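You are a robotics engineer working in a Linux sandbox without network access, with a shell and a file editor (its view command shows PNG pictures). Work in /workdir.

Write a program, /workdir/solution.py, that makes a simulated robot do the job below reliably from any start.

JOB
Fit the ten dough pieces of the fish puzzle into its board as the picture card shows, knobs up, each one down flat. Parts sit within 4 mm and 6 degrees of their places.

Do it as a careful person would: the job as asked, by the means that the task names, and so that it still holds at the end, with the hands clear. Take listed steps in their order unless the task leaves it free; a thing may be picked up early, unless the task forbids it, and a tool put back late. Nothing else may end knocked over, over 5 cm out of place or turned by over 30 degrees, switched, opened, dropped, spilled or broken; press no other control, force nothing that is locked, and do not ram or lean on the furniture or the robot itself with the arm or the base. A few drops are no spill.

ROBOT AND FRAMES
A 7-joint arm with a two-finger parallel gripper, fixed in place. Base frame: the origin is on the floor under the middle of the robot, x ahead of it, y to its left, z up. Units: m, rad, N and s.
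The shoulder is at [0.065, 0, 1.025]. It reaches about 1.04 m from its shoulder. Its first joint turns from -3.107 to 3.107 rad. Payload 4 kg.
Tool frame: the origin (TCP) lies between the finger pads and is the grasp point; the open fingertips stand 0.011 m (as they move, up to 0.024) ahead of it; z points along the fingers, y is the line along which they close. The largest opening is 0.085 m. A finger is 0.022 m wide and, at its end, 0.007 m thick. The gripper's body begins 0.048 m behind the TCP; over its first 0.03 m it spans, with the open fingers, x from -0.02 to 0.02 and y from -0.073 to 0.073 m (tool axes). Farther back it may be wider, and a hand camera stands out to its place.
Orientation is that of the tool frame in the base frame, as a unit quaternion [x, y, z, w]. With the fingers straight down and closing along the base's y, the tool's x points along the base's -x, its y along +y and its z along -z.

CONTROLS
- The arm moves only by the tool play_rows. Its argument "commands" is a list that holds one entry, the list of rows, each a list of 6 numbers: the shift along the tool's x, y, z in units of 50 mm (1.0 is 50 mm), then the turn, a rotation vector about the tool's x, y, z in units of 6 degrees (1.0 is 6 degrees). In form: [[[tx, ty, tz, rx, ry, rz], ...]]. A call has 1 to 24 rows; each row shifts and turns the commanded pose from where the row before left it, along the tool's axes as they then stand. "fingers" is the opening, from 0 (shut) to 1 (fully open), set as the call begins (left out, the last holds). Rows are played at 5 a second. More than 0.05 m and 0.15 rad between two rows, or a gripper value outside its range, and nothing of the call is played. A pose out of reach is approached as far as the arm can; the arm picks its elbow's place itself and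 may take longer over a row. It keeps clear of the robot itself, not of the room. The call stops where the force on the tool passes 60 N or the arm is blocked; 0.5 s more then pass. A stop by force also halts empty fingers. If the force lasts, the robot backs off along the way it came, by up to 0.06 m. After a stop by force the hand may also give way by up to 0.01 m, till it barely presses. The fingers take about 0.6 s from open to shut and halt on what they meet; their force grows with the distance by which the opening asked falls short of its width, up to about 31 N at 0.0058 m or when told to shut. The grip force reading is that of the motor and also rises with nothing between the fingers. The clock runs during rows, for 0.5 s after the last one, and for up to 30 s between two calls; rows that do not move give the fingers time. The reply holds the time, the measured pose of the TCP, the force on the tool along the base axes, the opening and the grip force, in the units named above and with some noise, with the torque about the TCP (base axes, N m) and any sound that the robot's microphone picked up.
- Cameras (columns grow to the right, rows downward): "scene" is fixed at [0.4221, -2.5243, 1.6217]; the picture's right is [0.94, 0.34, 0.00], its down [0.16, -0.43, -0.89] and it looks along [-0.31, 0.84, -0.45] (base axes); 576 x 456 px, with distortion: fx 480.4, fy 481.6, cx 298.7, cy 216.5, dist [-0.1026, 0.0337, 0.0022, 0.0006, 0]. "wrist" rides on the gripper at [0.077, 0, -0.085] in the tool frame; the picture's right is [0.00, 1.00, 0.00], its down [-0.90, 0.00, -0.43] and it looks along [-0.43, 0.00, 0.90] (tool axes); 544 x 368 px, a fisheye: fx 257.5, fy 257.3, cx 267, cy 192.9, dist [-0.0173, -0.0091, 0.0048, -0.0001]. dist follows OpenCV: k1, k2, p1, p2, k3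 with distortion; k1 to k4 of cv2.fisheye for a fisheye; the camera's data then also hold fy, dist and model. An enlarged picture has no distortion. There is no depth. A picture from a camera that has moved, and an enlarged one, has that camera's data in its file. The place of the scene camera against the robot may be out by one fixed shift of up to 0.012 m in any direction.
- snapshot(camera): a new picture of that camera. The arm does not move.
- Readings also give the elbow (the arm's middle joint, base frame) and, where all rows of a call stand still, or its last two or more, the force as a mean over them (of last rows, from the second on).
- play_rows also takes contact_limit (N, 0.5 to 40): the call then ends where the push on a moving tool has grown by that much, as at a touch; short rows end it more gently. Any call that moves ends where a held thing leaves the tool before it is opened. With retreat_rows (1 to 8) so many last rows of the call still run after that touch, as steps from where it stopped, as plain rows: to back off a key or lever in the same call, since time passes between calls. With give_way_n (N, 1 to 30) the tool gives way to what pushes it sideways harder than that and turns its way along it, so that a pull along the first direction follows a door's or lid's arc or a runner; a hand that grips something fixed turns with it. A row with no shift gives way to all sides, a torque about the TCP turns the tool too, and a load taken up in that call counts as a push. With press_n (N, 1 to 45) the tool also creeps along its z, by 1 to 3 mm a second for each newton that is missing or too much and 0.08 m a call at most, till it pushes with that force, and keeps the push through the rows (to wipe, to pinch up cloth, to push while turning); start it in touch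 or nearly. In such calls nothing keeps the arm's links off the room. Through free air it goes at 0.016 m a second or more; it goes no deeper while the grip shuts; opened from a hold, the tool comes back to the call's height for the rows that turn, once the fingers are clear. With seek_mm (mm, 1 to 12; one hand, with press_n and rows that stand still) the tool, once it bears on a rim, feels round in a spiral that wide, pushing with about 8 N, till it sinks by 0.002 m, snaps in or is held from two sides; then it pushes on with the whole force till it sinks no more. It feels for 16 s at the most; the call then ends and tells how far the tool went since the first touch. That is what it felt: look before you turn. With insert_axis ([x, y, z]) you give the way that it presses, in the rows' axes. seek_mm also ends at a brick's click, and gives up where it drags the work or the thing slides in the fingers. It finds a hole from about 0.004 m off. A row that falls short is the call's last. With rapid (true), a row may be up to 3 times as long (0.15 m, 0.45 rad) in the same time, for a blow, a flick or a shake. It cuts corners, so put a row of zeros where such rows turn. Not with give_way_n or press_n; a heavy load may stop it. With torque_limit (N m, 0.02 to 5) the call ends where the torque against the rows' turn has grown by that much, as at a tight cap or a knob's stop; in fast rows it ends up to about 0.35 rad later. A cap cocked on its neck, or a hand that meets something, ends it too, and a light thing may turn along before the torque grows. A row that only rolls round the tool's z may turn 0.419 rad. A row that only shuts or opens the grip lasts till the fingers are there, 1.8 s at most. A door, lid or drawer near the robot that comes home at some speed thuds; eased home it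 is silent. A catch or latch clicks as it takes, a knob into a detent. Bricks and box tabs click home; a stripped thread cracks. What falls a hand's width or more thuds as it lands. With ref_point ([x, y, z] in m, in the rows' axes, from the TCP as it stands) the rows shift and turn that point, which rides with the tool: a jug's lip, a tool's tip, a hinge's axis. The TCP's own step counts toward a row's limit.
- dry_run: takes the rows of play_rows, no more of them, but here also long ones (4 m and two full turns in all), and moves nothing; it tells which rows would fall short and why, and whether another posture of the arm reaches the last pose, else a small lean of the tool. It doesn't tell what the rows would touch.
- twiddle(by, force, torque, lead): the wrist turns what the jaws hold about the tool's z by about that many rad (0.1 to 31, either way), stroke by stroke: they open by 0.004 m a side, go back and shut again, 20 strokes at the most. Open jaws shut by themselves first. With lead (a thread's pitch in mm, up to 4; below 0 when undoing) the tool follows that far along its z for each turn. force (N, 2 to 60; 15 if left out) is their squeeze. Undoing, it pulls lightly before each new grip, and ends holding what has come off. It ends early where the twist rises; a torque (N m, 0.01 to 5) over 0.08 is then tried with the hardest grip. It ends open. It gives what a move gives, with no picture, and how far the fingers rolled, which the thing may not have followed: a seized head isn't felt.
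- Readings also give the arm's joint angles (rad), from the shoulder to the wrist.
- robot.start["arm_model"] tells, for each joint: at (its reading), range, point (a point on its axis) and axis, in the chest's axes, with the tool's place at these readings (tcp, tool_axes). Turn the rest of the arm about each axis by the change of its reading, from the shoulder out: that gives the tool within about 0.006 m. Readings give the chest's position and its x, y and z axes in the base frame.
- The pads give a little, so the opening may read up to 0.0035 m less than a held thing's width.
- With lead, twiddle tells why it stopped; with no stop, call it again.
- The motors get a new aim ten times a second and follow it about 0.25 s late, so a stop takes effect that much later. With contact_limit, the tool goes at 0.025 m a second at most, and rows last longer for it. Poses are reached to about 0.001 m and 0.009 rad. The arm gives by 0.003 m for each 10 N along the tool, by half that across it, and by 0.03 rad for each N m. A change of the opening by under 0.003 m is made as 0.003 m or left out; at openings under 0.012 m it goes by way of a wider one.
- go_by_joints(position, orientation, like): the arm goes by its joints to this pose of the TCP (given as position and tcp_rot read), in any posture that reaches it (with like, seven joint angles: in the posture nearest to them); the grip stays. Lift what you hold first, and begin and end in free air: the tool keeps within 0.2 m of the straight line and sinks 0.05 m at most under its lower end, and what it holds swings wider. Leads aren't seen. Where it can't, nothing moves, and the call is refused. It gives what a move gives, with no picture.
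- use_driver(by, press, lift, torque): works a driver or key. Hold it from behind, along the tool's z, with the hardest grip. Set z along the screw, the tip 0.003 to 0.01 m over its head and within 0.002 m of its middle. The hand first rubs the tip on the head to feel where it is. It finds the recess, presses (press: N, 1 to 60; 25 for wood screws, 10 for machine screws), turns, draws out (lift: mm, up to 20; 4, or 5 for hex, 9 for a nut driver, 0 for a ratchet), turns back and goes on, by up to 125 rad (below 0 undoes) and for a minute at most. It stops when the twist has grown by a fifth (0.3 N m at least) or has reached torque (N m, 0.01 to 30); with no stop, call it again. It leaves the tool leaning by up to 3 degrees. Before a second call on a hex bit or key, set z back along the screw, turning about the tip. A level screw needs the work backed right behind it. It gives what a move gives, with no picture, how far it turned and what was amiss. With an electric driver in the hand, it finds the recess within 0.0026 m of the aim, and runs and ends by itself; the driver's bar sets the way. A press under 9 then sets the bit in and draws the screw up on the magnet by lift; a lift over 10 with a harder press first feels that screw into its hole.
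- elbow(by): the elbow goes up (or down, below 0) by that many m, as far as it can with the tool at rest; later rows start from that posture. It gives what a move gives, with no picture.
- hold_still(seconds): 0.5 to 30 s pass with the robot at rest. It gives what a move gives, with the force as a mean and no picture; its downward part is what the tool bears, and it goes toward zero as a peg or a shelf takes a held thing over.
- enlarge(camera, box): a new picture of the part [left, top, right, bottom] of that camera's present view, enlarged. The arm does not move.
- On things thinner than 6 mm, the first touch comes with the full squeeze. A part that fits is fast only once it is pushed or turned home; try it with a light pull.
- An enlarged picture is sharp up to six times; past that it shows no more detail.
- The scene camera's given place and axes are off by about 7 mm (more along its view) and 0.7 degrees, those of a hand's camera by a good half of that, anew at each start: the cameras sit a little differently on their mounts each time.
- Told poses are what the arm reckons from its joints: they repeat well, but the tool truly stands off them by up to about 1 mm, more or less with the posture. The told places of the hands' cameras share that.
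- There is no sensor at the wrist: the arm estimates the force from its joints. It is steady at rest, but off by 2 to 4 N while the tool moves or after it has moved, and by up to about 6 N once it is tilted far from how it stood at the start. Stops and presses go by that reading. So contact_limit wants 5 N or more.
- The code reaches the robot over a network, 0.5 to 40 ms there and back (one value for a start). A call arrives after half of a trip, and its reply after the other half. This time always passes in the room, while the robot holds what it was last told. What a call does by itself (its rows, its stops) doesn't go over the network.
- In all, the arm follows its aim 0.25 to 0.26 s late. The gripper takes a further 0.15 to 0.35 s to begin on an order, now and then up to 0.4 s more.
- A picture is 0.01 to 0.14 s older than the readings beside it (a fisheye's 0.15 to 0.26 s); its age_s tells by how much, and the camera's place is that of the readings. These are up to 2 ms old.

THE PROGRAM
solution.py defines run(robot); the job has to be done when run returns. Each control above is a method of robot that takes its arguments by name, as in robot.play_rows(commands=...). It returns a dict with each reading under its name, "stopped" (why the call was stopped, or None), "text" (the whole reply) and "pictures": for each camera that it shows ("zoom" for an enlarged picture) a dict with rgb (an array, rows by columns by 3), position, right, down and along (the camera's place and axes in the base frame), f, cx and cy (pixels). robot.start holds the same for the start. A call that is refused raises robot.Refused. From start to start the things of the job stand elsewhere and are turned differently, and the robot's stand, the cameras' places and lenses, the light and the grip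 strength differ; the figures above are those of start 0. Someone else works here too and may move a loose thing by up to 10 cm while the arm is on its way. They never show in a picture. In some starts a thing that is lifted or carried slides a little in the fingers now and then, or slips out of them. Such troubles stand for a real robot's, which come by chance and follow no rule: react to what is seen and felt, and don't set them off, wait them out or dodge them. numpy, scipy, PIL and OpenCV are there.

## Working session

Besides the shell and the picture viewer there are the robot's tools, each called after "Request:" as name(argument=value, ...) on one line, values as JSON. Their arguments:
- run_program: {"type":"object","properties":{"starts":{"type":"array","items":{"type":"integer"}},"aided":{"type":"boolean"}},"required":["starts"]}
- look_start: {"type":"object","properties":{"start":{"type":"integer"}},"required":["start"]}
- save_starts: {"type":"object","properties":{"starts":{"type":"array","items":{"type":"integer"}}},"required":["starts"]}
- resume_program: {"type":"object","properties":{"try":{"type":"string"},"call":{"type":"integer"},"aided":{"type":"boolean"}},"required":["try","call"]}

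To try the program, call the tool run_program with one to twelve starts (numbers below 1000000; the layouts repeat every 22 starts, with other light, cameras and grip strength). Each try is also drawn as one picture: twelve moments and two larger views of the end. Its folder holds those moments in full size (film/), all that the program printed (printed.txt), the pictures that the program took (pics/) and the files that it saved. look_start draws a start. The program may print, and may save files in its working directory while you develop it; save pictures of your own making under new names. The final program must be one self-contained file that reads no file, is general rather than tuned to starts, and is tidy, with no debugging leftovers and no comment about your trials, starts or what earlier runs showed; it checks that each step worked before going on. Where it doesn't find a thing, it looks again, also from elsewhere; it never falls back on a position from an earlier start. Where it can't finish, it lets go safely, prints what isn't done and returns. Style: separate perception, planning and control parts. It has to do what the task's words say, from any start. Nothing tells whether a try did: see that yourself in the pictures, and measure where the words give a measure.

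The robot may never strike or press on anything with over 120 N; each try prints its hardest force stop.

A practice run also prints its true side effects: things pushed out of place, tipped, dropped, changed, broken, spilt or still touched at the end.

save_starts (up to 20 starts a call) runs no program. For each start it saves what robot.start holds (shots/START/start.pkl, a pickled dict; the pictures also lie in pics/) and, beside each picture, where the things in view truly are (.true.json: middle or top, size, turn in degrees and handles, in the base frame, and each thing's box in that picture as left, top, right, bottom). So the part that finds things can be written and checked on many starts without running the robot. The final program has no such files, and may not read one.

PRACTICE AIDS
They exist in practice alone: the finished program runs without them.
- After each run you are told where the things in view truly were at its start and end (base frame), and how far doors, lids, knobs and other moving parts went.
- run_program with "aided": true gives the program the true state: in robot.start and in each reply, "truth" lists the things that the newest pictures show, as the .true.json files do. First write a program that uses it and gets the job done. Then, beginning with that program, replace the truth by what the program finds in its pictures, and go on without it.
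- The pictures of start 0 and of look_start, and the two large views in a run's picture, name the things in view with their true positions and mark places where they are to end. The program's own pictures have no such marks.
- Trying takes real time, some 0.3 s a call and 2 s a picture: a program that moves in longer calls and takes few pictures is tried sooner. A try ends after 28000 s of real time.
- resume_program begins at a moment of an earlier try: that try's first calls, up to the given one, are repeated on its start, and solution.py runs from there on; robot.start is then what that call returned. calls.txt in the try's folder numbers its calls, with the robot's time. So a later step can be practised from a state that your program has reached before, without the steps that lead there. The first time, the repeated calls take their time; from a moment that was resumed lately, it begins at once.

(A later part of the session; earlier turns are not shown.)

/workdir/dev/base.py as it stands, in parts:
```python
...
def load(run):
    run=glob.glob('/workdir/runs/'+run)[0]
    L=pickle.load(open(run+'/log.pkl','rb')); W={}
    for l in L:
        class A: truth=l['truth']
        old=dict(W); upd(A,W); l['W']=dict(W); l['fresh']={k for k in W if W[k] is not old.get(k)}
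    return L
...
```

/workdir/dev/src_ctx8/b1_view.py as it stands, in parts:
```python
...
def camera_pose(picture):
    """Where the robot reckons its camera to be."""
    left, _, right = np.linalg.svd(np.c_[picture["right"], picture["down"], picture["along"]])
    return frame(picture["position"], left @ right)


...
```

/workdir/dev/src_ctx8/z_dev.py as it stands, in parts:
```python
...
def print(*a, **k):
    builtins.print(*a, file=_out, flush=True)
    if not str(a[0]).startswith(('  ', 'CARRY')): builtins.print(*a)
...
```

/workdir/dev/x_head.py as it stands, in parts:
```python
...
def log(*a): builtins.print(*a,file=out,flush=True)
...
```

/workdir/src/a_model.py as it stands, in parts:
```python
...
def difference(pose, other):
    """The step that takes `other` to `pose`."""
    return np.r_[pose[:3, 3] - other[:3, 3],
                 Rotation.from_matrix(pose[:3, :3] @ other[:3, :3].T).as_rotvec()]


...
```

```bash
cd /workdir; cat src/c_planning.py
```

```text
# ======================================================================
# Planning
# ======================================================================

TRAVEL_RISE = 43 * MM    # of the grip point over the tallest piece, empty or with a piece
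SPOT_HEIGHT = 35 * MM    # over a knob, for the last look at it
HOVER = 15.5 * MM        # of a piece over its seat, just clear of its neighbours


class Stance(namedtuple("Stance", "point yaw tilt bank", defaults=[0.0])):
    """A hand pose, given by the point where a held knob's middle is.

    The camera sits on the side opposite to `yaw`.  A positive `tilt` about the
    closing axis points the fingers toward the camera's side and leaves the pads upright.
    `bank` is the slope of the closing axis.
    """

    def pose(self):
        ahead = np.array([np.cos(self.yaw), np.sin(self.yaw), 0])
        axes = turn(self.bank * ahead) @ np.c_[-ahead, np.cross(UP, ahead), -UP] @ turn([0, self.tilt, 0])
        # The lowest corner of the fingertips stays a fixed way under the knob's middle.
        across = -4 * MM * np.clip(self.tilt / (20 * DEG), -1, 1)
        corner = (FINGER_HALF_WIDTH - abs(across)) * abs(np.sin(self.tilt))
        depth = (9.5 * MM - corner) / np.cos(self.tilt)
        return frame(self.point - axes @ [across, 0, FINGERTIP - depth], axes)

    def at(self, point):
        return self._replace(point=np.array(point, float))

    def raised(self, by):
        return self.at(self.point + by * UP)

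    def backed(self, by):
        return self.at(self.point - by * self.pose()[:3, 2])

    def level(self, z):
        return self.at([*self.point[:2], z])

    def toward(self, other, share):
        return Stance(*(a + share * (b - a) for a, b in zip(self, other)))

    def gap(self, other):
        """How far another stance is: distance and angle."""
        return np.linalg.norm(other.point - self.point), np.linalg.norm(np.subtract(other[1:], self[1:]))

    def bringing(self, local, target):
        """The stance turned the same way that has a point of the tool frame at a target."""
        return self.at(self.point + target - carry_points(self.pose(), local))

    def moving(self, hold, goal):
        """The nearest stance that has a held piece at a level pose."""
        held = self.pose() @ hold.pose
        up = held[:3, 2] @ hand_axes(self.pose())
        tilt = self.tilt - np.arctan2(up[0], up[2])
        turned = Stance(self.point, self.yaw + wrap(yaw_of(goal) - yaw_of(held)), tilt)
        return turned.bringing(hold.pose[:3, 3], goal[:3, 3])


def best_seat(piece, shape, scene):
    """The pose in the board's frame that leaves a held piece the most room on all sides."""
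    own = hull(piece.outline, carry_outline(shape, piece.outline))
    samples = np.concatenate([rim_samples(outline, 2 * MM, 4 * MM)[0] for outline in
                              (piece.outline, carry_outline(shape, piece.outline))])
    samples = samples[depth_in(own, samples) < 1.5 * MM]
    others = [carry_outline(scene.seated[other] @ scene.shapes[other] if other in scene.seated else other.place,
                            other.outline) for other in PIECES if other is not piece]

    def pose_at(x):
        return nudged(piece.place, np.array([x[0], x[1], 0, 0, 0, x[2] / piece.radius]) * MM)

    def crowding(x):
        points = carry_outline(pose_at(x), samples)
        room = np.min([depth_in(RECESS, points)] + [-depth_in(other, points) for other in others], 0)
        return np.r_[np.exp(-room / MM), 0.2 * x]

    def slopes(x):
        return np.array([crowding(x + 0.01 * axis) - crowding(x - 0.01 * axis) for axis in np.eye(3)]).T / 0.02

    return pose_at(least_squares(crowding, np.zeros(3), slopes, bounds=(-1.5, 1.5), xtol=0.01, max_nfev=10).x)


def bulge(piece, shape, direction):
    """How far a piece of some shape stands out of its own outline when it is squashed along a direction."""
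    squashed = carry_outline(shape + squash(direction, GRIP_SQUASH), piece.outline)
    return max(-depth_in(piece.outline, rim_samples(squashed, 2 * MM, 0.1 * piece.radius)[0]).min(), 0)


# One carry: its cost, the stances at both ends, and the pose on the table it ends at (None: the seat).
Carry = namedtuple("Carry", "cost start end stopover")


class Planner:
    """Chooses hand poses and ways that the arm reaches, clear of the room and the card."""

    TILTS = np.array([-10, 0, 8, 16, 24, 32, 40, 48, 55]) * DEG
    YAWS = np.arange(0, 360, 10) * DEG
    SEAT_TILT = 33 * DEG     # beyond it the fingers would meet the neighbours' knobs
    BANK = 38 * DEG          # beyond it the knuckles would

    def __init__(self, start, scene, camera_in_tool):
        model = start["arm_model"]
        points = np.array(model["point"])
        self.shoulder = points[1] + start["chest position"]
        self.upper_arm = np.linalg.norm(points[3] - points[1])
        self.forearm = np.linalg.norm(points[5] - points[3])
        self.hand = np.linalg.norm(model["tcp"] - points[5])
        self.scene = scene
        self.eye = camera_in_tool[:3, 3]
        self.missed = []     # stances that the arm did not get to

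    # ---- the arm's reach ----

    def azimuth(self, point):
        return np.arctan2(*(point - self.shoulder)[1::-1])

    def radius(self, point):
        return np.linalg.norm((point - self.shoulder)[:2])

    def around(self, azimuth, radius, z):
        return np.r_[self.shoulder[:2] + radius * np.array([np.cos(azimuth), np.sin(azimuth)]), z]

    def unwound(self, point, yaw):
        """The same direction, counted so that the last joint stays inside its range."""
        middle = self.azimuth(point) - np.pi
        return middle + wrap(yaw - middle)

    def facing(self, point, turned=0.0, tilt=0.0):
        """A stance with the camera on the far side, or turned away from that by an angle."""
        return Stance(np.array(point, float), self.azimuth(point) - np.pi + turned, tilt)

    def stance_of(self, pose):
        """The stance of a tool pose."""
        ahead = hand_axes(pose)[:, 0]
        yaw = self.unwound(pose[:3, 3], np.arctan2(ahead[1], ahead[0]))
        tilt = np.arctan2(-pose[:3, 2] @ ahead, -pose[:3, 0] @ ahead)
        return Stance(np.zeros(3), yaw, tilt, np.arcsin(pose[2, 1])).bringing(np.zeros(3), pose[:3, 3])

    def raised_elbow(self, pose):
        """The wrist and the highest place of the elbow for a tool pose."""
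        wrist = pose[:3, 3] - self.hand * pose[:3, 2]
        span = np.linalg.norm(wrist - self.shoulder)
        along = (wrist - self.shoulder) / span
        foot = (span ** 2 + self.upper_arm ** 2 - self.forearm ** 2) / (2 * span)
        rise = np.sqrt(max(self.upper_arm ** 2 - foot ** 2, 0))
        return wrist, self.shoulder + foot * along + rise * unit(UP - along[2] * along)

    def card_room(self, points):
        """How far points are from the card and the space behind it."""
        if self.scene.card is None:
            return np.ones(len(points))
        x, y, z = carry_points(np.linalg.inv(self.scene.card), points).T
        before = z * np.sin(CARD_LEAN) - y * np.cos(CARD_LEAN)
        return np.max([abs(x) - CARD_HALF_WIDTH, z - CARD_HEIGHT, before], 0)

    def clearance(self, pose):
        """The least room between the hand and the card or what may stand beside and behind the table."""
        centres, table = carry_points(pose, HAND[:, :3]), self.scene.table
        room = self.card_room(centres)
        if table is not None:
            x, y, _ = carry_points(np.linalg.inv(table.pose), centres).T
            room = np.minimum(room, np.minimum(table.half[0] - abs(x), table.half[1] - y) + 15 * MM)
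        return (room - HAND[:, 3]).min()

    def strain(self, stance):
        """How awkward a stance is; infinite where it is out of reach or too near to something."""
        pose = stance.pose()
        wrist, elbow = self.raised_elbow(pose)
        spare = self.upper_arm + self.forearm - np.linalg.norm(wrist - self.shoulder)
        if not 0.014 < spare < 0.44:
            return np.inf
        forearm, fingers = unit(wrist - elbow), pose[:3, 2]
        bend = np.arccos(forearm @ fingers)
        hinge = unit(np.cross(fingers, forearm))
        roll = np.arctan2(-np.cross(hinge, pose[:3, 1]) @ fingers, hinge @ pose[:3, 1])
        plain_roll = np.pi + stance.yaw - self.azimuth(wrist)
        roll = abs(plain_roll + wrap(roll - plain_roll))
        room = self.clearance(pose)
        if roll > 2.75 or not 0.25 < bend < 1.9 or room < 0:
            return np.inf
        excess = np.array([(0.06 - spare) / 0.03, (roll - 2.0) / 0.5, (bend - 1.6) / 0.3,
                           (0.65 - bend) / 0.15, (0.04 - room) / 0.02])
        misses = sum(np.less(stance.gap(other), (0.07, 25 * DEG)).all() for other in self.missed)
        return (np.maximum(excess, 0) ** 2).sum() + 6 * misses

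    # ---- ways ----

    def home(self):
        """A stance high over the table, and joint angles near to the arm's usual posture there."""
        azimuth = self.azimuth(self.scene.table.pose[:3, 3]) if self.scene.table else 0.0
        return self.facing(self.around(azimuth, 0.45, TABLE_HEIGHT + 0.32)), (azimuth, 0.5, 0, 1.3, 0, 1.4, 0)

    def hubs(self, start, end):
        """Stances by way of which the hand may go from one stance to another."""
        middle = (start.point + end.point) / 2
        centre = middle if self.scene.table is None else self.scene.table.pose[:3, 3]
        height = max(start.point[2], end.point[2]) + 0.025
        points = [np.r_[stance.point[:2], height] for stance in (start, end)]
        points += [self.around(self.azimuth(near), radius, height)
                   for near in (centre, middle) for radius in (0.42, 0.56, 0.72)]
        yaws = [start.yaw, end.yaw] + [self.facing(centre, turned * DEG).yaw for turned in (-70, 70)]
        tilts = [start.tilt, start.tilt - 16 * DEG] if self.scene.hold else [start.tilt, end.tilt, 0.0]
        hubs = [Stance(point, yaw, tilt) for point in points for yaw in yaws for tilt in tilts]
        return [hub for hub in hubs if np.isfinite(self.strain(hub))]

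    def route(self, start, end):
        """Waypoints from one stance to another along which the arm and a held piece have room."""
        allowed = max([cost for cost in map(self.strain, (start, end)) if np.isfinite(cost)], default=0)
        tightest = min(self.clearance(start.pose()), self.clearance(end.pose()), 0.02)
        needed = min(*self.card_room(np.array([start.point, end.point])), 0.07 if self.scene.hold else 0.04)

        def length(first, second):
            return np.dot((3, 0.2), first.gap(second))

        def toll(first, second):
            shares = np.linspace(0, 1, int(length(first, second) / 0.08) + 4)[1:-1]
            stances = [first.toward(second, share) for share in shares]
            worst = min(max(map(self.strain, stances)) - allowed, 30)
            short = max(tightest - min(self.clearance(stance.pose()) for stance in stances),
                        needed - self.card_room(np.array([stance.point for stance in stances])).min())
            return max(worst, 0) + 2000 * max(short - 2 * MM, 0)

        # A best-first search; a leg's toll is worked out only once its turn has come.
        stops = [start, end, *self.hubs(start, end)]
        queue, reached = [(0.0, 0.0, True, [0])], set()
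        while True:
            rank, cost, tolled, way = heappop(queue)
            if way[-1] in reached:
                continue
            here = stops[way[-1]]
            if not tolled:
                extra = toll(stops[way[-2]], here)
                heappush(queue, (rank + extra, cost + extra, True, way))
            elif here is end:
                if cost > 6: print("   ROUTE cost", round(cost, 1), len(way) - 1)  #D
                return [stops[number] for number in way[1:]]
            else:
                reached.add(way[-1])
                for number, stop in enumerate(stops):
                    further = cost + length(here, stop) + 0.4
                    heappush(queue, (further + length(stop, end), further, False, way + [number]))

    def stages(self, start, way):
        """More waypoints on a way, so that the hand never turns far against the arm: that swings the elbow out."""
        for first, second in zip([start] + way, way):
            twist = second.yaw - first.yaw - wrap(self.azimuth(second.point) - self.azimuth(first.point))
            count = int(abs(twist) / (35 * DEG)) + 1
            yield from (first.toward(second, share) for share in np.arange(1, count + 1) / count)

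    # ---- looking ----

    def eased(self, stance):
        """The stance, or one nearer to the robot if it is awkward."""
        inward = -unit((stance.point - self.shoulder) * (1, 1, 0))
        return min((stance.at(stance.point + by * inward) for by in np.arange(0, 0.2, 0.01)),
                   key=lambda trial: self.strain(trial) + 30 * np.linalg.norm(trial.point - stance.point))

    def overviews(self, centre):
        """Stances from which the whole table is seen, the most useful ones first."""
        places = ((0, 0.52, 0.37, 0, 23), (-20, 0.5, 0.27, 0, 23), (0, 0.45, 0.32, 0, 0), (15, 0.5, 0.27, 0, 23),
                  (0, 0.42, 0.22, 90, 10), (0, 0.42, 0.22, -90, 10), (0, 0.65, 0.36, 0, 35))
        return [self.eased(self.facing(self.around(self.azimuth(centre) + aside * DEG, radius, TABLE_HEIGHT + rise),
                                       turned * DEG, tilt * DEG))
                for aside, radius, rise, turned, tilt in places]

    def calibration_stances(self):
        """Stances over the board that differ in turn, tilt and height."""
        ways = ((0, 24, 0.16), (-90, 0, 0.14), (-90, 24, 0.2), (0, 0, 0.12), (90, 0, 0.2), (90, 24, 0.14))
        for turned, tilt, rise in ways:
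            yield self.eased(self.facing(self.scene.board[:3, 3] + rise * UP, turned * DEG, tilt * DEG))

    def lookout(self, point, distance, like, slant=0.0, aside=0.0):
        """A stance whose camera sees a point past the fingers, at a slant from above.

        If it can be, it is turned by `aside`, either way, from another stance.
        """
        sight = self.eye + distance * np.array([-np.sin(12 * DEG), 0, np.cos(12 * DEG)])
        wanted = 12 * DEG + slant
        trials = [Stance(point, self.unwound(point, like.yaw + by), tilt).bringing(sight, point)
                  for by in np.arange(0, 360, 20) * DEG for tilt in wanted + np.array([0, -10, 10, 20, 35]) * DEG]
        return min(trials, key=lambda trial: self.strain(trial) + ((trial.tilt - wanted) / (8 * DEG)) ** 2
                   + (0.5 + aside) * (abs(trial.yaw - like.yaw) - aside) ** 2)

    # ---- carrying ----

    def grip_costs(self, pose, yaws):
        """The cost of working at a piece's pose for each yaw (rows) and tilt (columns)."""
        point = knob_of(pose)
        costs = np.array([[self.strain(Stance(point, self.unwound(point, yaw), tilt))
                           for tilt in self.TILTS] for yaw in yaws])
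        sideways = pose[1, 2] * np.cos(yaws) - pose[0, 2] * np.sin(yaws)
        return costs + ((self.TILTS - 18 * DEG) / (25 * DEG)) ** 2 + (sideways[:, None] / (5 * DEG)) ** 2

    def transfer(self, source, goal, costs, stopover=None):
        """The best carry from one pose to another, given the costs of the grips at the first."""
        start, end = knob_of(source), knob_of(goal)
        turned = self.YAWS + yaw_of(goal) - yaw_of(source)
        turning = self.unwound(end, turned) - self.unwound(start, self.YAWS)
        costs = costs + self.grip_costs(goal, turned) + 0.1 * turning[:, None] ** 2
        row, column = np.unravel_index(costs.argmin(), costs.shape)
        return Carry(costs[row, column], Stance(start, self.unwound(start, self.YAWS[row]), self.TILTS[column]),
                     Stance(end, self.unwound(end, turned[row]), self.TILTS[column]), stopover)

    def closing_lines(self, pose):
        """The line along which the fingers close for each yaw, in the frame of a piece at a pose."""
        yaws = self.YAWS - yaw_of(pose)
        return np.c_[-np.sin(yaws), np.cos(yaws), np.zeros(len(yaws))]

    def pick_costs(self, piece, source):
        """Like the grip costs; a grip that would deepen a dent costs more."""
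        widths = np.array([self.scene.width(piece, line) for line in self.closing_lines(source)])
        return self.grip_costs(source, self.YAWS) + (widths.max() - widths[:, None]) / 0.08

    def seating(self, piece, source, shunned=()):
        """The best carry of a piece into its seat.  Closing lines that are `shunned` cost more."""
        lines = self.closing_lines(source)
        bulges = np.array([bulge(piece, self.scene.shapes[piece], line) for line in lines])
        extra = (bulges ** 2 - bulges.min() ** 2) / (0.6 * MM) ** 2
        extra += sum(1.5 * (abs(lines @ line) > 0.95) for line in shunned)
        costs = self.pick_costs(piece, source) + extra[:, None]
        costs[:, self.TILTS > self.SEAT_TILT] = np.inf
        return self.transfer(source, self.scene.board @ piece.place, costs)

    def free_spot(self, piece, near):
        """A bare place on the table, easy to reach and near a point, where a piece can be laid down."""
        scene = self.scene
        x, y = np.meshgrid(*(np.arange(-half, half, 0.02) + 0.1 for half in scene.table.half))
        local = np.c_[x.ravel(), y.ravel()]
        spots = at_height(carry_outline(scene.table.pose, local), scene.height)
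        rooms = [(scene.table.half - abs(local)).min(1) - 0.02, self.card_room(spots) - 0.02,
                 [scene.board_gap(spot) for spot in spots]]
        rooms += [np.linalg.norm(spots - pose[:3, 3], axis=1) - other.radius
                  for other, pose in scene.loose.items() if other is not piece]
        short = np.maximum(piece.radius + 0.02 - np.min(rooms, 0), 0)
        awkward = np.array([self.radius(spot) - 0.5 for spot in spots])
        costs = (short / 0.005) ** 2 + (awkward / 0.06) ** 2 + 4 * np.linalg.norm(spots - near, axis=1)
        return spots[costs.argmin()]

    def laying_down(self, piece, source):
        """The best carry of a piece to a free spot, from which it is then easy to seat."""
        spot = self.free_spot(piece, source[:3, 3])
        costs = self.pick_costs(piece, source)
        options = []
        for yaw in np.arange(0, 360, 60) * DEG:
            goal = flat(*spot, yaw_of(self.scene.board) + yaw)
            carry = self.transfer(source, goal, costs, goal)
            if np.isfinite(carry.cost):
                options.append(carry._replace(cost=carry.cost + min(self.seating(piece, goal).cost, 50)))
        return min(options, key=lambda carry: carry.cost, default=None)

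    def setting_down(self, stance):
        """A stance near the present one and a pose on the table for the piece that is held."""
        spot = self.free_spot(self.scene.hold.piece, stance.point)
        goals = [flat(*spot, yaw) for yaw in self.YAWS]
        ends = [stance.moving(self.scene.hold, goal) for goal in goals]
        ends = [end._replace(yaw=self.unwound(spot, end.yaw)) for end in ends]
        return min(zip(ends, goals), key=lambda pair: self.strain(pair[0]) + 0.3 * (pair[0].yaw - stance.yaw) ** 2)

    def edge_grip(self, piece, source):
        """The best way to take a tipped piece by both faces, at its raised edge.

        Between the two stances the open fingers swing it up about its lowest corner, into line with the pads.
        """
        outline = carry_outline(self.scene.shapes[piece], piece.outline)
        normals = edge_normals(outline)
        pivot = min(carry_points(source, piece.corners), key=lambda corner: corner[2])
        options = []
        for closing, tilt, most in product((source[:3, 2], -source[:3, 2]), self.TILTS, np.linspace(0, self.BANK, 5)):
            yaw = self.unwound(pivot, np.arctan2(-closing[0], closing[1]))
            slope = np.arcsin(closing[2])
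            bank = np.clip(slope, -most, most)
            outward = unit(-Stance(pivot, yaw, tilt, slope).pose()[:3, 2] @ source[:3, :2])
            edge = 1 / (normals @ outward / (normals * outline).sum(1)).max()
            point = np.r_[max(edge - 3 * MM, 19 * MM) * outward, PIECE_TOP / 2]
            swing = turn((bank - slope) * np.array([np.cos(yaw), np.sin(yaw), 0]))
            swung = frame(pivot, swing) @ frame(-pivot) @ source
            start, end = (Stance(carry_points(pose, point), yaw, tilt, bank) for pose in (source, swung))
            cost = self.strain(start) + (tilt / (15 * DEG)) ** 2 + ((bank - slope) / (12 * DEG)) ** 2
            options.append(Carry(cost, start, end, swung))
        return min(options, key=lambda carry: carry.cost)

    def tipping_back(self, stance):
        """A stance near the present one that stands a piece held by its faces on the table, leaning knob up."""
        piece, pose, shape = self.scene.hold
        spot = self.free_spot(piece, stance.point)
        ends = [Stance(spot, self.unwound(spot, yaw), stance.tilt, np.sign(pose[1, 2]) * self.BANK)
                .bringing(pose[:3, 3], spot) for yaw in self.YAWS]
        lowest = carry_points(ends[0].pose() @ pose @ shape, piece.corners)[:, 2].min()
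        return min((end.raised(self.scene.height + MM - lowest) for end in ends),
                   key=lambda end: self.strain(end) + 0.3 * (end.yaw - stance.yaw) ** 2)

    def carry(self, piece, shunned):
        """The next carry of a loose piece: straight into its seat if that is easy, else by way of the table."""
        source = self.scene.loose[piece]
        if tipped(source):
            carry = self.edge_grip(piece, source)
            return carry if np.isfinite(carry.cost) else None
        options = [self.seating(piece, source, shunned)] if self.scene.on_table(piece) else []
        if not options or options[0].cost > 9:
            detour = self.laying_down(piece, source)
            options += [detour._replace(cost=detour.cost + 5)] if detour else []
        best = min(options, key=lambda carry: carry.cost, default=None)
        return best if best and np.isfinite(best.cost) else None
```

```bash
cd /workdir; cat src/d_control.py src/z_dev.py
```

```text
# ======================================================================
# Control
# ======================================================================

MOST_ROWS = 24
ROW_UNITS = np.repeat([50 * MM, 6 * DEG], 3)
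FULL_OPENING = 85 * MM
OPEN = 28 * MM           # around a knob
RELEASE = 23 * MM        # among the other knobs
PINCH = 10.9 * MM        # on a knob; adjusted from grip to grip
KNOB_STIFFNESS = 1800    # N/m; how the grip force grows as the opening asked shrinks
CREEP_TIME = 3.0         # s; so long the dough gives between the fingers
LEAST_GRIP = 1.0         # N; below it nothing is held
SAFE_GRIP = 1.8          # N; enough for a carry
GOOD_GRIP = 3.8          # N; firm, and still less than dents the dough


class Arm:
    """Moves the hand from stance to stance and works the fingers."""

    def __init__(self, robot, planner):
        self.robot, self.planner = robot, planner
        self.readings = robot.start
        self.stance = planner.stance_of(self.pose())

    def pose(self):
        return tool_pose(self.readings)

    def opening(self):
        return self.readings["grip_width"]

    def grips(self):
        return self.readings["grip_force"] > LEAST_GRIP and 4 * MM < self.opening() < 17 * MM

    def command(self, control, **arguments):
        try:
            self.readings = control(**arguments)
        except self.robot.Refused as refusal:
            self.abandon(Refusal(f"the robot refused a move ({refusal})"))
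        if self.readings["stopped"]:
            print("   STOP", self.readings["grip_width"], self.readings["grip_force"], self.readings["force"], self.readings["position"])  #D
            self.abandon(Setback(f"a move was cut short ({self.readings['stopped']})"))

    def abandon(self, setback):
        self.stance = self.planner.stance_of(self.pose())
        raise setback

    def play(self, rows, **options):
        self.command(self.robot.play_rows, commands=[rows.tolist()], **options)

    def swing(self, pose, posture):
        self.command(self.robot.go_by_joints, position=pose[:3, 3].tolist(), like=list(posture),
                     orientation=Rotation.from_matrix(pose[:3, :3]).as_quat().tolist())

    def rest(self, seconds=0.4, **options):
        self.play(np.zeros((round(5 * seconds), 6)), **options)

    def fingers(self, opening):
        self.rest(0.2, fingers=float(opening / FULL_OPENING))

    def pinch(self, opening):
        """Closes the fingers on dough until it has stopped giving.  Returns how often they jolted meanwhile."""
        for jolts in range(4):
            with suppress(Setback):
                if not jolts:
                    self.fingers(opening)
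                    print("   pinch", round(opening * 1e3, 2), self.opening(), self.readings["grip_force"])  #D
                self.rest(CREEP_TIME)
                print("   steady", self.opening(), self.readings["grip_force"])  #D
                return jolts
        raise Setback("the fingers do not come to rest")

    def follow(self, way, step, angle, **options):
        """Goes through stances in rows of at most `step` and `angle`."""
        poses = []
        for start, end in zip([self.stance] + way, way):
            count = int(max(np.divide(start.gap(end), (step, angle)))) + 1
            poses += [start.toward(end, share).pose() for share in np.arange(1, count + 1) / count]
        for first in range(0, len(poses), MOST_ROWS):
            leg = [self.pose()] + poses[first:first + MOST_ROWS]
            changes = [difference(np.linalg.inv(pose) @ following, np.eye(4)) for pose, following in zip(leg, leg[1:])]
            self.play(changes / ROW_UNITS, **options)
            error = difference(self.pose(), leg[-1])
            if np.linalg.norm(error[:3]) > 12 * MM or np.linalg.norm(error[3:]) > 5 * DEG:
                self.abandon(Shortfall("the arm fell short of its aim"))
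        self.stance = way[-1]

    def settle(self, goal, within=np.inf):
        """Makes a short move and comes to rest; corrects it while it ends farther off than `within`."""
        pose, shift = goal.pose(), np.zeros(3)
        underside = goal.point - KNOB_MIDDLE * UP
        for _ in range(4):
            aim = goal.at(goal.point + shift)
            try:
                self.swing(aim.pose(), self.readings["joint angles"])
            except Refusal:
                print("   REFUSED settle")  #D
                self.follow([aim], 8 * MM, 2 * DEG)
            self.stance = goal
            self.rest()
            miss = (carry_points(self.pose() @ np.linalg.inv(pose), underside) - underside) * (1, 1, 0)
            if within < 1: print("   settle", np.round(miss * 1e3, 2))  #D
            if np.linalg.norm(miss) < within:
                return
            shift -= 0.6 * miss

    def rise(self, height):
        if self.stance.point[2] < height - MM:
            self.follow([self.stance.level(height)], 12 * MM, 2 * DEG)

    def folded(self):
        joints = self.readings["joint angles"]
        return joints[5] < 0 or abs(joints[2]) > 1.8 or abs(joints[4]) > 2.4

    def unfold(self):
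        """Brings the arm back into its usual posture, high over the table."""
        print("   UNFOLD", self.readings["joint angles"])  #D
        home, posture = self.planner.home()
        with suppress(Setback):
            self.follow(self.planner.route(self.stance, self.stance.at(home.point)), 35 * MM, 7 * DEG)
        self.swing(home.pose(), posture)
        self.stance = home

    def cross(self, goal, height, laden):
        """Follows the planned way to a stance, and puts the elbow up again whenever it has swung aside."""
        pace = (20 * MM, 4.5 * DEG) if laden else (35 * MM, 7 * DEG)
        way = self.planner.route(self.stance, goal.level(max(goal.point[2], height)))
        for stop in self.planner.stages(self.stance, way):
            self.follow([stop], *pace)
            print("   travel", len(way), np.round(difference(self.pose(), stop.pose()) * K, 1), self.readings["joint angles"])  #D
            if np.linalg.norm(self.planner.raised_elbow(self.pose())[1] - self.readings["elbow"]) > 0.06:
                self.command(self.robot.elbow, by=0.2)
        if goal.point[2] < height:
            self.follow([goal], *pace)
        self.settle(goal)

    def travel(self, goal, height, laden):
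        """Goes to a stance, keeping at least at a height.  An empty arm that falls short unfolds and tries again."""
        self.rise(height)
        for afresh in [False] if laden else [self.folded(), True]:
            if afresh:
                self.unfold()
            with suppress(Shortfall):
                return self.cross(goal, height, laden)
            print("   SHORT", self.readings["joint angles"], [line for line in self.readings["text"].split("\n") if "short" in line])  #D
        self.planner.missed.append(goal)
        raise Setback("the arm does not get there")


class Job:
    """The steps of the job, each one checked by the camera."""

    ATTEMPTS = 12    # carries of one piece

    def __init__(self, robot):
        self.scene = Scene()
        self.camera = Camera(robot, lambda: self.arm.opening())
        self.planner = Planner(robot.start, self.scene, self.camera.in_tool)
        self.arm = Arm(robot, self.planner)
        self.attempts = dict.fromkeys(PIECES, 0)
        self.pinches = [PINCH]      # estimates of the opening that gives a good grip
        self.tighter = dict.fromkeys(PIECES, 0.0)
        self.shunned = {piece: [] for piece in PIECES}
        self.last_seen = {}

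    def travel_height(self):
        hold, droop = self.scene.hold, 0
        if hold and tipped(self.held_pose()):
            droop = 2 * hold.piece.radius - KNOB_MIDDLE
        elif hold:
            droop = hold.piece.radius * np.sin(lean_of(self.held_pose()))
        return self.scene.tallest() + TRAVEL_RISE + droop

    def go(self, stance):
        self.arm.travel(stance, self.travel_height(), laden=self.scene.hold is not None)

    def look(self, point, radius):
        return self.camera.close(self.arm.pose(), point, radius)

    def look_down(self, point, distance, radius, slant=0.0, aside=0.0):
        self.go(self.planner.lookout(point, distance, self.arm.stance, slant, aside))
        return self.look(point, radius)

    # ---- finding things ----

    def table_in(self, views):
        return find_table(views, np.r_[views[0].eye[:2], TABLE_HEIGHT], self.planner.shoulder)

    def find_work(self):
        """Finds the table, the card and the board."""
        table = self.table_in([self.camera.view(self.camera.first)])
        self.arm.fingers(OPEN)
        for turned in np.array([0, 90, -90]) * DEG:
            if table is None:
                self.go(self.planner.facing(self.arm.stance.point, turned, 15 * DEG))
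                table = self.table_in([self.camera.wide(rebalance=True)])
        if table is None:
            raise Setback("the table was not found")

        scene, views = self.scene, []
        for stance in self.planner.overviews(table.pose[:3, 3]):
            self.go(stance)
            views.append(self.camera.wide(rebalance=not views))
            scene.table = self.table_in(views) or table
            if scene.card is None:
                scene.card = find_card(views[-1], scene.table)
            if scene.board is None:
                scene.find_board(views[-1])
            if len(views) > 1 and scene.card is not None and scene.board is not None:
                return
        if scene.board is None:
            raise Setback("the board was not found")

    def watch_board(self, view):
        """Updates the board from a view; if it has been moved, finds it again and returns false."""
        if self.scene.track_board(view):
            return True
        wide = self.camera.wide()
        if self.scene.track_board(wide):
            return True
        if not self.scene.find_board(wide):
            if self.scene.hold:
                raise Setback("the board is not where it was")
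            for stance in self.planner.overviews(self.scene.table.pose[:3, 3]):
                self.go(stance)
                if self.scene.find_board(self.camera.wide()):
                    break
        return False

    def calibrate(self):
        """Measures how the camera sits on the hand, from views of the board."""
        scene = self.scene
        for _ in range(4):
            views, fits = [], []
            for stance in self.planner.calibration_stances():
                self.go(stance)
                view = self.look(scene.board[:3, 3], 0.13)
                fit = scene.fit_board(view, scene.board, 10, 6, (14, 8, 4, 2, 1))
                print("   cal", np.round(fit.params * K, 1), round(fit.support, 2), fit.length)  #D
                if fit.support < 0.6 or fit.length < 100:
                    self.watch_board(view)
                    break
                views.append(view)
                fits.append(fit)
            else:
                mount, board, misfit = solve_mount(views, fits)
                print("   mount", np.round(difference(mount, np.eye(4)) * K, 2), np.round(board[:3, 3], 4), round(misfit, 2))  #D
                if misfit < 2.5:
                    self.camera.mount, scene.board, scene.height = mount, board, board[2, 3]
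                    return
                scene.board = fits[-1].pose
        raise Setback("the views of the board do not agree")

    def examine(self, colour, point):
        """Takes a close look at a patch of colour, and from more sides if it doesn't lie flat on the table."""
        scene = self.scene
        above = self.look_down(point, 0.2, 0.11)
        patch = scene.patch_near(above, colour, point)
        if patch is None:
            return
        point = patch.mean(0)
        if scene.board_gap(point) > 0.02 and scene.identify(above, colour, point):
            return
        scene.track_board(above)
        views = [above, self.look_down(point, 0.2, 0.1, slant=25 * DEG)]
        if scene.triangulate(views, colour, point):
            return
        views.append(self.look_down(point, 0.2, 0.1, slant=25 * DEG, aside=110 * DEG))
        if not scene.find_tumbled(views, colour, point):
            scene.strays.append((colour, point))

    def spot(self):
        """Looks for the missing pieces from where the hand is.  Returns the patches of colour that stay unclear."""
        scene, view = self.scene, self.camera.wide()
        unclear = []
        for colour in dict.fromkeys(piece.colour for piece in scene.missing()):
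            for patch in scene.patches(view, colour, scene.table.pose[:3, 3], 0.56, 3 * MM):
                point = patch.mean(0)
                if scene.lacks(colour) and not (
                        scene.board_gap(point) > 0.02 and scene.identify(self.look(point, 0.06), colour, point)):
                    unclear.append((colour, point))
        return unclear

    def search(self):
        """Looks for the missing pieces, first where they were last seen and then all over the table."""
        scene, planner = self.scene, self.planner
        nearby = [planner.lookout(self.last_seen[piece], 0.28, self.arm.stance)
                  for piece in scene.missing() if piece in self.last_seen]
        scene.strays, examined = [], []
        for number, stance in enumerate(nearby + planner.overviews(scene.table.pose[:3, 3])):
            if not scene.missing():
                return
            self.go(stance)
            unclear = self.spot()
            for colour, point in unclear if nearby or number > 1 else []:
                if scene.lacks(colour) and sum(np.linalg.norm(point - other) < 0.03 for other in examined) < 2:
                    examined.append(point)
                    self.examine(colour, point)

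    def inspect(self, piece, pose):
        """Checks from above that a piece lies flat at a pose."""
        self.last_seen[piece] = pose[:3, 3]
        local = np.linalg.inv(self.scene.board) @ pose
        view = self.look_down(pose[:3, 3] + PIECE_TOP * UP, 0.18, 0.09)
        if self.scene.board_gap(pose[:3, 3]) == 0:
            self.watch_board(view)
            pose = self.scene.board @ local
        if not self.scene.confirm(view, piece, pose):
            self.examine(piece.colour, pose[:3, 3] + PIECE_TOP * UP)

    # ---- handling a piece ----

    def squeeze(self, piece):
        """Closes the fingers on a knob, and learns from the force how far to close them next time."""
        width = min(self.scene.width(piece, self.scene.pinched[piece]) + 0.03, 1)
        opening = width * (np.mean(self.pinches) - self.tighter[piece])
        jolted = self.arm.pinch(opening)
        force = self.arm.readings["grip_force"]
        if not jolted and width == 1 and not self.tighter[piece] and LEAST_GRIP < force < 2 * GOOD_GRIP:
            self.pinches.append(opening + (force - GOOD_GRIP) / KNOB_STIFFNESS)
        if force < SAFE_GRIP:
            self.tighter[piece] += 0 if jolted else (1.5 - force / SAFE_GRIP) * MM
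            raise Setback("the grip is too weak")

    def pick(self, piece, stance):
        """Pinches a piece's knob, measures how it sits in the fingers, and lifts it."""
        scene, arm = self.scene, self.arm
        point = self.last_seen[piece] = scene.loose[piece][:3, 3]
        self.go(stance.raised(SPOT_HEIGHT))
        arm.fingers(OPEN)
        if not scene.track_loose(self.look(point + PIECE_TOP * UP, 0.07), piece, 3):
            scene.forget(piece)
            raise Setback("it is not where it was")
        pose = scene.loose[piece]
        arm.settle(stance.at(knob_of(pose)), 0.6 * MM)
        scene.pinched[piece] = arm.pose()[:3, 1] @ pose[:3, :3]
        try:
            self.squeeze(piece)
            if not scene.take_hold(self.look(point + PIECE_TOP * UP, 0.065), piece):
                raise Setback("it is not between the fingers")
        except Setback as setback:
            print(f"The {piece.name}: {setback}.")
            self.release()
            self.inspect(piece, pose)
            return False
        arm.rise(max(self.travel_height(), arm.stance.point[2] + 0.04))
        return True

    def held_pose(self):
        return self.arm.pose() @ self.scene.hold.pose

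    def bring(self, goal, rise, within=np.inf):
        """Moves the held piece to a height over a level pose."""
        self.arm.settle(self.arm.stance.moving(self.scene.hold, frame(rise * UP) @ goal), within)

    def release(self):
        self.arm.fingers(RELEASE)
        self.arm.rest()
        self.scene.hold = None
        self.arm.rise(self.travel_height())

    def lay_down(self, stance, goal):
        """Puts the held piece on the table."""
        scene, piece = self.scene, self.scene.hold.piece
        self.go(stance.level(self.travel_height()))
        scene.track_hold(self.look(self.held_pose()[:3, 3], 0.075))
        self.bring(goal, 0.03)
        self.bring(goal, piece.radius * np.sin(lean_of(self.held_pose())) + 0.5 * MM)
        self.release()
        self.inspect(piece, goal)

    def align(self):
        """Brings the held piece just over its seat, and returns the seat."""
        scene, piece = self.scene, self.scene.hold.piece
        for _ in range(7):
            held = self.held_pose()
            view = self.look((held[:3, 3] + carry_points(scene.board, piece.place[:3, 3])) / 2, 0.095)
            if scene.track_hold(view) is None:
                raise Setback("it is not seen in the fingers")
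            if not self.watch_board(view):
                stance = self.arm.stance.moving(scene.hold, scene.board @ piece.place)
                if not np.isfinite(self.planner.strain(stance)):
                    raise Setback("its seat is out of reach with this grip")
                self.go(stance.level(self.travel_height()))
                continue
            scene.track_seated(view)
            seat = scene.board @ best_seat(piece, scene.hold.shape, scene)
            held = self.held_pose()
            slide = np.linalg.norm(knob_of(held) - self.arm.stance.point)
            askew = abs(held[:3, 2] @ hand_axes(view.tool)[:, 1])
            error = difference(held, frame(HOVER * UP) @ seat)
            print("   align", np.round(error * K, 2), "seat", np.round(difference(np.linalg.inv(scene.board) @ seat, piece.place) * K, 2)[[0, 1, 5]], "slide %.1f" % (slide * 1e3), self.arm.readings["grip_force"])  #D
            if slide > 5 * MM or askew > 3 * DEG or lean_of(held) > 12 * DEG:
                raise Setback("it has slid in the fingers")
            miss = np.linalg.norm(error[:2]) + abs(error[5]) * piece.radius + abs(error[2]) / 4
            if miss > 0.6 * MM:
                self.bring(seat, HOVER, 0.35 * MM)
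            if miss < 1.5 * MM:
                return seat
        raise Setback("it does not come to rest over its seat")

    def seat(self, stance):
        """Lowers the held piece into its seat, and lifts it again if it catches on an edge."""
        scene, arm, piece = self.scene, self.arm, self.scene.hold.piece
        self.go(stance.level(self.travel_height()))
        for _ in range(3):
            seat = self.align()
            over = arm.stance
            self.bring(seat, 5.5 * MM)
            moved = scene.track_hold(self.look(seat[:3, 3] + PIECE_TOP * UP, 0.065))
            print("   half down", moved, arm.readings["grip_force"], arm.readings["force"])  #D
            if moved is None or moved < 2 * MM:
                self.bring(seat, 0.3 * MM, 0.35 * MM)
                print("   floor", np.round(difference(self.held_pose(), seat) * K, 2), np.round(difference(np.linalg.inv(scene.board) @ self.held_pose(), piece.place) * K, 2)[[0, 1, 5]], np.round(np.linalg.inv(arm.pose())[:3] @ np.r_[knob_of(self.held_pose()), 1] * 1e3, 2))  #D
                self.release()
                self.inspect(piece, seat)
                return
            arm.settle(over.raised(8 * MM))
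        raise Setback("it catches on an edge")

    def pick_by_faces(self, piece, carry):
        """Pinches the raised edge of a piece that has tipped over."""
        scene, arm = self.scene, self.arm
        pose = scene.loose[piece]
        self.last_seen[piece] = pose[:3, 3]
        arm.fingers(OPEN + 18 * MM * np.sin(abs(lean_of(pose) - lean_of(carry.stopover))))
        self.go(carry.start.backed(SPOT_HEIGHT))
        scene.forget(piece)
        arm.follow([carry.start, carry.end], 5 * MM, 2 * DEG, contact_limit=8)
        scene.pinched[piece] = UP
        print("   edge", np.round(np.array(carry.start[1:]) / DEG), round(lean_of(pose) / DEG))  #D
        arm.pinch(scene.width(piece, UP) * np.mean(self.pinches) * PIECE_TOP / (2 * KNOB_RADIUS))
        if not arm.grips():
            raise Setback("its edge is not between the fingers")
        scene.hold = Hold(piece, np.linalg.inv(arm.pose()) @ carry.stopover, scene.shapes[piece])

    def tip_back(self):
        """Stands a piece that is held by its faces on the table at a slant, and lets it sink down flat."""
        arm, piece = self.arm, self.scene.hold.piece
        stance = self.planner.tipping_back(arm.stance)
        self.go(stance)
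        self.last_seen[piece] = np.r_[self.held_pose()[:2, 3], self.scene.height]
        arm.fingers(RELEASE)
        self.scene.hold = None
        arm.follow([stance.backed(SPOT_HEIGHT)], 4 * MM, 2 * DEG)

    def set_aside(self):
        self.arm.rise(self.travel_height())
        if tipped(self.held_pose()):
            self.tip_back()
        else:
            self.lay_down(*self.planner.setting_down(self.arm.stance))

    def set_down_here(self):
        """Lowers the held piece until it rests on what is below."""
        with suppress(Setback):
            self.arm.follow([self.arm.stance.level(self.scene.height + KNOB_MIDDLE)], 4 * MM, 2 * DEG, contact_limit=5)
        self.release()

    def recover(self):
        """After a setback, lays down what is still held and gets the hand clear."""
        scene, arm = self.scene, self.arm
        for unload in (self.set_aside, self.set_aside, self.set_down_here, self.release):
            try:
                arm.rest()
                if scene.hold:
                    self.last_seen[scene.hold.piece] = np.r_[arm.stance.point[:2], scene.height]
                if scene.hold and arm.grips():
                    unload()
                else:
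                    self.release()
                return
            except Setback as setback:
                print(f"While recovering, {setback}.")

    # ---- the whole job ----

    def next_carry(self):
        """The piece to move next and its carry: first what isn't flat on the table, then what is easiest."""
        scene = self.scene
        waiting = [piece for piece in scene.loose if self.attempts[piece] < self.ATTEMPTS]
        in_the_way = [piece for piece in waiting if not scene.on_table(piece)]
        for group in (in_the_way, waiting):
            carries = [(piece, self.planner.carry(piece, self.shunned[piece])) for piece in group]
            carries = [(piece, carry) for piece, carry in carries
                       if carry and (carry.stopover is not None or not scene.blocked(piece))]
            if carries:
                return min(carries, key=lambda entry: entry[1].cost - 2 * scene.loose[entry[0]][2, 3] / PIECE_TOP)
        return None, None

    def move(self, piece, carry):
        if tipped(self.scene.loose[piece]):
            self.pick_by_faces(piece, carry)
            self.set_aside()
        elif self.pick(piece, carry.start):
            if carry.stopover is None:
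                self.shunned[piece].append(self.scene.pinched[piece])
                self.seat(carry.end)
            else:
                self.lay_down(carry.end, carry.stopover)

    def fit_pieces(self):
        """Carries pieces until all that can be found are seated."""
        while True:
            self.search()
            piece, carry = self.next_carry()
            if piece is None:
                return
            self.attempts[piece] += 1
            print("CARRY", piece.name, round(carry.cost, 1), round(carry.start.tilt / DEG), carry.stopover is not None, "t", self.arm.readings["t"])  #D
            try:
                self.move(piece, carry)
            except Setback as setback:
                print(f"The {piece.name}: {setback}.")
                self.recover()

    def check_board(self):
        """Looks at the whole board once more, and leaves the hand high over it."""
        scene = self.scene
        for _ in range(2):
            centre = scene.board[:3, 3]
            self.go(self.planner.lookout(centre, 0.27, self.planner.facing(centre)))
            if self.watch_board(self.look(centre, 0.15)):
                break
        poses = {piece: scene.board @ pose for piece, pose in scene.seated.items()}
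        unsure = [piece for piece, pose in poses.items()
                  if not scene.confirm(self.look(pose[:3, 3] + PIECE_TOP * UP, 0.06), piece, pose)]
        for piece in unsure:
            self.inspect(piece, poses[piece])

    def run(self):
        calibrated = False
        for _ in range(4):
            try:
                if not calibrated:
                    self.find_work()
                    self.calibrate()
                    calibrated = True
                self.fit_pieces()
                self.check_board()
                if len(self.scene.seated) == len(PIECES):
                    break
            except Setback as setback:
                print(f"Setback: {setback}.")
                self.recover()
        left = [piece.name for piece in PIECES if piece not in self.scene.seated]
        print(f"Not in place: {', '.join(left)}." if left else "All ten pieces are down flat in their places.")


def run(robot):
    Job(robot).run()


import pickle, builtins, time, traceback
K = np.array([1e3, 1e3, 1e3, 57.3, 57.3, 57.3])
np.set_printoptions(precision=3, suppress=True, linewidth=200, legacy='1.25')
def show(s): return f"{np.round(s.fit.params*np.r_[K,100],2)} {s.fit.support:.2f} {s.fit.length}+{s.fit.extra}"
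_LOG = []
_out = open('out.txt', 'w')
def print(*a, **k):
    builtins.print(*a, file=_out, flush=True)
    if not str(a[0]).startswith(('  ', 'CARRY')): builtins.print(*a)
class Proxy:
    def __init__(s, robot): s.r = robot; s.start = robot.start; s.Refused = robot.Refused; s.n = 0; s.last = robot.start
    def __getattr__(s, name):
        def call(**kw):
            r = getattr(s.r, name)(**kw); s.n += 1
            if name in ('snapshot', 'enlarge'):
                sc = s.job.scene; ix = PIECES.index
                pic = dict(r['pictures']['wrist' if name == 'snapshot' else 'zoom']); pic['rgb'] = cv2.imencode('.png', pic['rgb'])[1]
                _LOG.append(dict(n=s.n, pic=pic, truth=r.get('truth'), grip=s.last['grip_width'], gf=s.last['grip_force'], tool=tool_pose(s.last), gains=s.job.camera.gains, mount=s.job.camera.mount,
                    tag=[f.name for f in traceback.extract_stack() if f.name not in ('call', 'close', 'wide', 'look', 'look_down')][-1],
                    scene=dict(height=sc.height, table=sc.table and tuple(sc.table), card=sc.card, board=sc.board, hold=sc.hold and (ix(sc.hold.piece), *sc.hold[1:]),
                               **{k: {ix(p): v for p, v in getattr(sc, k).items()} for k in ('loose', 'seated', 'shapes', 'pinched')})))
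                print('  pic', len(_LOG) - 1, _LOG[-1]['tag'], 'call', s.n, 't', s.last['t'])
            else: s.last = r
            return r
        return call
def run(robot):
    p = Proxy(robot); p.job = Job(p); t = time.time()
    try: p.job.run()
    finally:
        pickle.dump(_LOG, open('log.pkl', 'wb')); sc = p.job.scene
        builtins.print('calls', p.n, 'pics', len(_LOG), 'real %.0f' % (time.time() - t), 'attempts', list(p.job.attempts.values()))
        if sc.seated: builtins.print('worst offset', np.round(np.max([q.offset(v) for q, v in sc.seated.items()], 0) * [1e3, 57.3], 2))
```

```bash
cd /workdir; cat dev/base.py; cat > /tmp/d1.py <<'EOF'
import pickle, glob, numpy as np, sys
sys.path.insert(0,'/workdir')
exec(open('/workdir/src/a_model.py').read()); exec(open('/workdir/src/b1_view.py').read())
np.set_printoptions(precision=2, suppress=True, linewidth=200)
K = np.array([1e3, 1e3, 1e3, 57.3, 57.3, 57.3])
for run in sorted(glob.glob('runs/063_start*')):
    L = pickle.load(open(run+'/log.pkl','rb'))
    rel = [np.linalg.inv(e['tool']) @ camera_pose(e['pic']) for e in L]
    d = np.array([difference(r, rel[0])*K for r in rel])
    print(run, len(L), 'mean', d.mean(0), 'std', d.std(0))
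e = L[30]; print({k:v for k,v in e['pic'].items() if k!='rgb'}); print(e['tool'])
EOF
python /tmp/d1.py; python - <<'EOF'
import pickle
s=pickle.load(open('/workdir/shots/0/start.pkl','rb'))
print(s['position'], s['tcp_rot']); print({k:v for k,v in s['pictures']['wrist'].items() if k!='rgb'})
EOF
```

```text
import sys,time,glob,pickle; sys.path.insert(0,'/workdir')
import numpy as np
K=np.array([1e3,1e3,1e3,57.3,57.3,57.3])
for f in ('src/a_model.py','src/b1_view.py','src/b2_chart.py','src/b3_scene.py','src/c_planning.py'): exec(open('/workdir/'+f).read())
_h=open('/workdir/dev/x_head.py').read(); exec(_h[_h.index('def truth_pose'):])
np.set_printoptions(precision=2,suppress=True,linewidth=190,legacy='1.25')
def show(s): return f"{np.round(s.fit.params*np.r_[K,100],2)} {s.fit.support:.2f} {s.fit.length}+{s.fit.extra}"
def load(run):
    run=glob.glob('/workdir/runs/'+run)[0]
    L=pickle.load(open(run+'/log.pkl','rb')); W={}
    for l in L:
        class A: truth=l['truth']
        old=dict(W); upd(A,W); l['W']=dict(W); l['fresh']={k for k in W if W[k] is not old.get(k)}
    return L
def view_of(L,i):
    l=L[i]; p=dict(l['pic']); p['rgb']=cv2.imdecode(p['rgb'],1)
    return View(p,l['gains'],l['mount'],l['tool'],l['grip'])
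def scene_of(L,i):
    d=L[i]['scene']; s=Scene(); s.height=d['height']; s.table=d['table'] and Table(*d['table']); s.card=d['card']; s.board=d['board']
    s.hold=d['hold'] and Hold(PIECES[d['hold'][0]],*d['hold'][1:])
    for k in ('loose','seated','shapes','pinched'): setattr(s,k,{PIECES[j]:v for j,v in d[k].items()})
    return s
def image(v,k=1): return cv2.resize(np.uint8(np.clip(v.rgb*1.2,0,255)),None,fx=k,fy=k)
def save(name,ims,cols=3):
    h=max(i.shape[0] for i in ims); w=max(i.shape[1] for i in ims); rows=-(-len(ims)//cols); o=np.zeros((rows*h,min(cols,len(ims))*w,3),np.uint8)
    for n,i in enumerate(ims): o[n//cols*h:n//cols*h+i.shape[0],n%cols*w:n%cols*w+i.shape[1]]=i
    cv2.imwrite(name,o[...,::-1])
def draw(v,rim,pose,solids=(),board=None,im=None,k=1):
    if im is None: im=image(v,k)
    P=carry_points(pose,rim.silhouette(carry_points(np.linalg.inv(pose),v.eye))[0]); h=v.hidden(P,solids)
    if board is not None: h|=v.sunken(P,board)
    for q,hh in zip(v.pixels(P),h):
        if abs(q).max()<5000: cv2.circle(im,tuple(np.int32((q*k+(k-1)/2)*16)),14,(255,0,255) if hh else (0,255,255),-1,cv2.LINE_AA,4)
    return im
def edges(v,rim,colour,pose,obscured,reach=1,im=None,k=1):
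    """yellow: expected silhouette, green: agreeing edges, red: others"""
    if im is None: im=image(v,k)
    P=carry_points(pose,rim.silhouette(carry_points(np.linalg.inv(pose),v.eye))[0]); out=rim.silhouette(carry_points(np.linalg.inv(pose),v.eye))[1]@np.linalg.inv(pose[:3,:3])
    h=obscured(v,P+0.8*MM*out); t=Trace(v,Feature(rim,colour,obscured),pose,reach*MM)
    def dot(q,c):
        if abs(q).max()<5000: cv2.circle(im,tuple(np.int32((q*k+(k-1)/2)*16)),20,c,-1,cv2.LINE_AA,4)
    for q,hh in zip(v.pixels(P),h):
        if not hh: dot(q,(0,0,0))
    if len(t.edges):
        for q,m,tol in zip(t.edges,t.misses(pose),t.tolerance): dot(q,(0,255,255) if abs(m)<1.8*tol else (255,0,255))
    return im
def piece_edges(S,v,piece,pose,shape,**k):
    sol=S.solids(v,but=piece)+[knob_solid(pose)]
    return edges(v,piece.rim,piece.colour,pose@shape,lambda v,p:v.hidden(p,sol)|v.sunken(p,S.board),**k)
def board_edges(S,v,pose,**k):
    sol=S.solids(v); return edges(v,BOARD_RIM,'wood',pose,lambda v,p:v.hidden(p,sol),**k)

def cases_of(runs,word):
    for r in runs:
      for d in sorted(glob.glob('/workdir/runs/'+r)):
        L=load(d.split('/')[-1]); seen=set()
        for t in open(d+'/out.txt').read().split('\n'):
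            w=t.split()
            if w and w[0]=='pic': i=int(w[1])
            if w and w[0]==word and i not in seen: seen.add(i); yield d.split('/')[-1],L,i,t

def layout(s):
    d=pickle.load(open('/workdir/dev/layouts.pkl','rb'))[s]; sc=Scene(); sc.table=Table(*d['table']); sc.card=d['card']; sc.board=d['board']
    sc.loose={PIECES[i]:v for i,v in d['loose'].items()}
    return sc,Planner(d['start'],sc,frame((0.0767,0,-0.0847)))
runs/063_start33 95 mean [ 0.02  0.04  0.14 -0.03 -0.04  0.04] std [0.35 0.25 0.19 0.06 0.05 0.04]
runs/063_start34 104 mean [-0.17 -0.14  0.15  0.03  0.02  0.02] std [0.2  0.31 0.16 0.05 0.05 0.04]
runs/063_start35 134 mean [ 0.12 -0.2  -0.22 -0.09  0.03 -0.  ] std [0.25 0.27 0.19 0.04 0.05 0.04]
runs/063_start36 98 mean [ 0.1  -0.31 -0.1  -0.09 -0.01 -0.03] std [0.26 0.28 0.19 0.06 0.06 0.05]
runs/063_start37 97 mean [ 0.06 -0.03 -0.03 -0.06 -0.06 -0.03] std [0.24 0.29 0.18 0.05 0.04 0.04]
runs/063_start38 121 mean [-0.12  0.4   0.04  0.04  0.02  0.03] std [0.28 0.24 0.18 0.05 0.05 0.04]
runs/063_start39 118 mean [-0.19  0.23 -0.1  -0.02  0.04  0.  ] std [0.29 0.28 0.18 0.05 0.05 0.05]
runs/063_start40 102 mean [-0.06  0.09  0.17 -0.02  0.01 -0.  ] std [0.26 0.34 0.16 0.05 0.05 0.05]
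runs/063_start41 152 mean [-0.02  0.12  0.24  0.02 -0.1  -0.02] std [0.21 0.25 0.15 0.05 0.06 0.04]
runs/063_start42 106 mean [ 0.04 -0.4  -0.15  0.1  -0.06 -0.07] std [0.24 0.27 0.16 0.06 0.05 0.05]
runs/063_start43 118 mean [-0.1   0.38 -0.41  0.03 -0.09  0.01] std [0.24 0.23 0.16 0.05 0.06 0.04]
runs/063_start45 148 mean [-0.14 -0.2  -0.22  0.03  0.03  0.07] std [0.34 0.28 0.23 0.08 0.09 0.04]
{'position': array([0.58, 0.26, 1.01]), 'right': array([ 0.17, -0.98, -0.  ]), 'down': array([-0.96, -0.17,  0.24]), 'along': array([-0.23, -0.04, -0.97]), 'f': 257.5, 'cx': 267.0, 'cy': 192.9, 'fy': 257.3, 'dist': array([-0.02, -0.01,  0.  , -0.  ]), 'model': 'fisheye', 'age_s': 0.237}
[[ 0.96  0.17  0.2   0.53]
 [ 0.17 -0.98  0.04  0.25]
 [ 0.2  -0.   -0.98  0.91]
 [ 0.    0.    0.    1.  ]]
[-0.0137, 0.4595, 1.0309] [-0.001, 1.0, 0.0, 0.0]
{'position': array([-0.091 ,  0.4598,  1.1156]), 'right': array([-1.6e-03,  1.0e+00,  5.0e-04]), 'down': array([0.9032, 0.0012, 0.4292]), 'along': array([ 0.4292,  0.0011, -0.9032]), 'f': 257.5, 'cx': 267.0, 'cy': 192.9, 'fy': 257.3, 'dist': array([-0.0173, -0.0091,  0.0048, -0.0001]), 'model': 'fisheye', 'age_s': 0.24}
```

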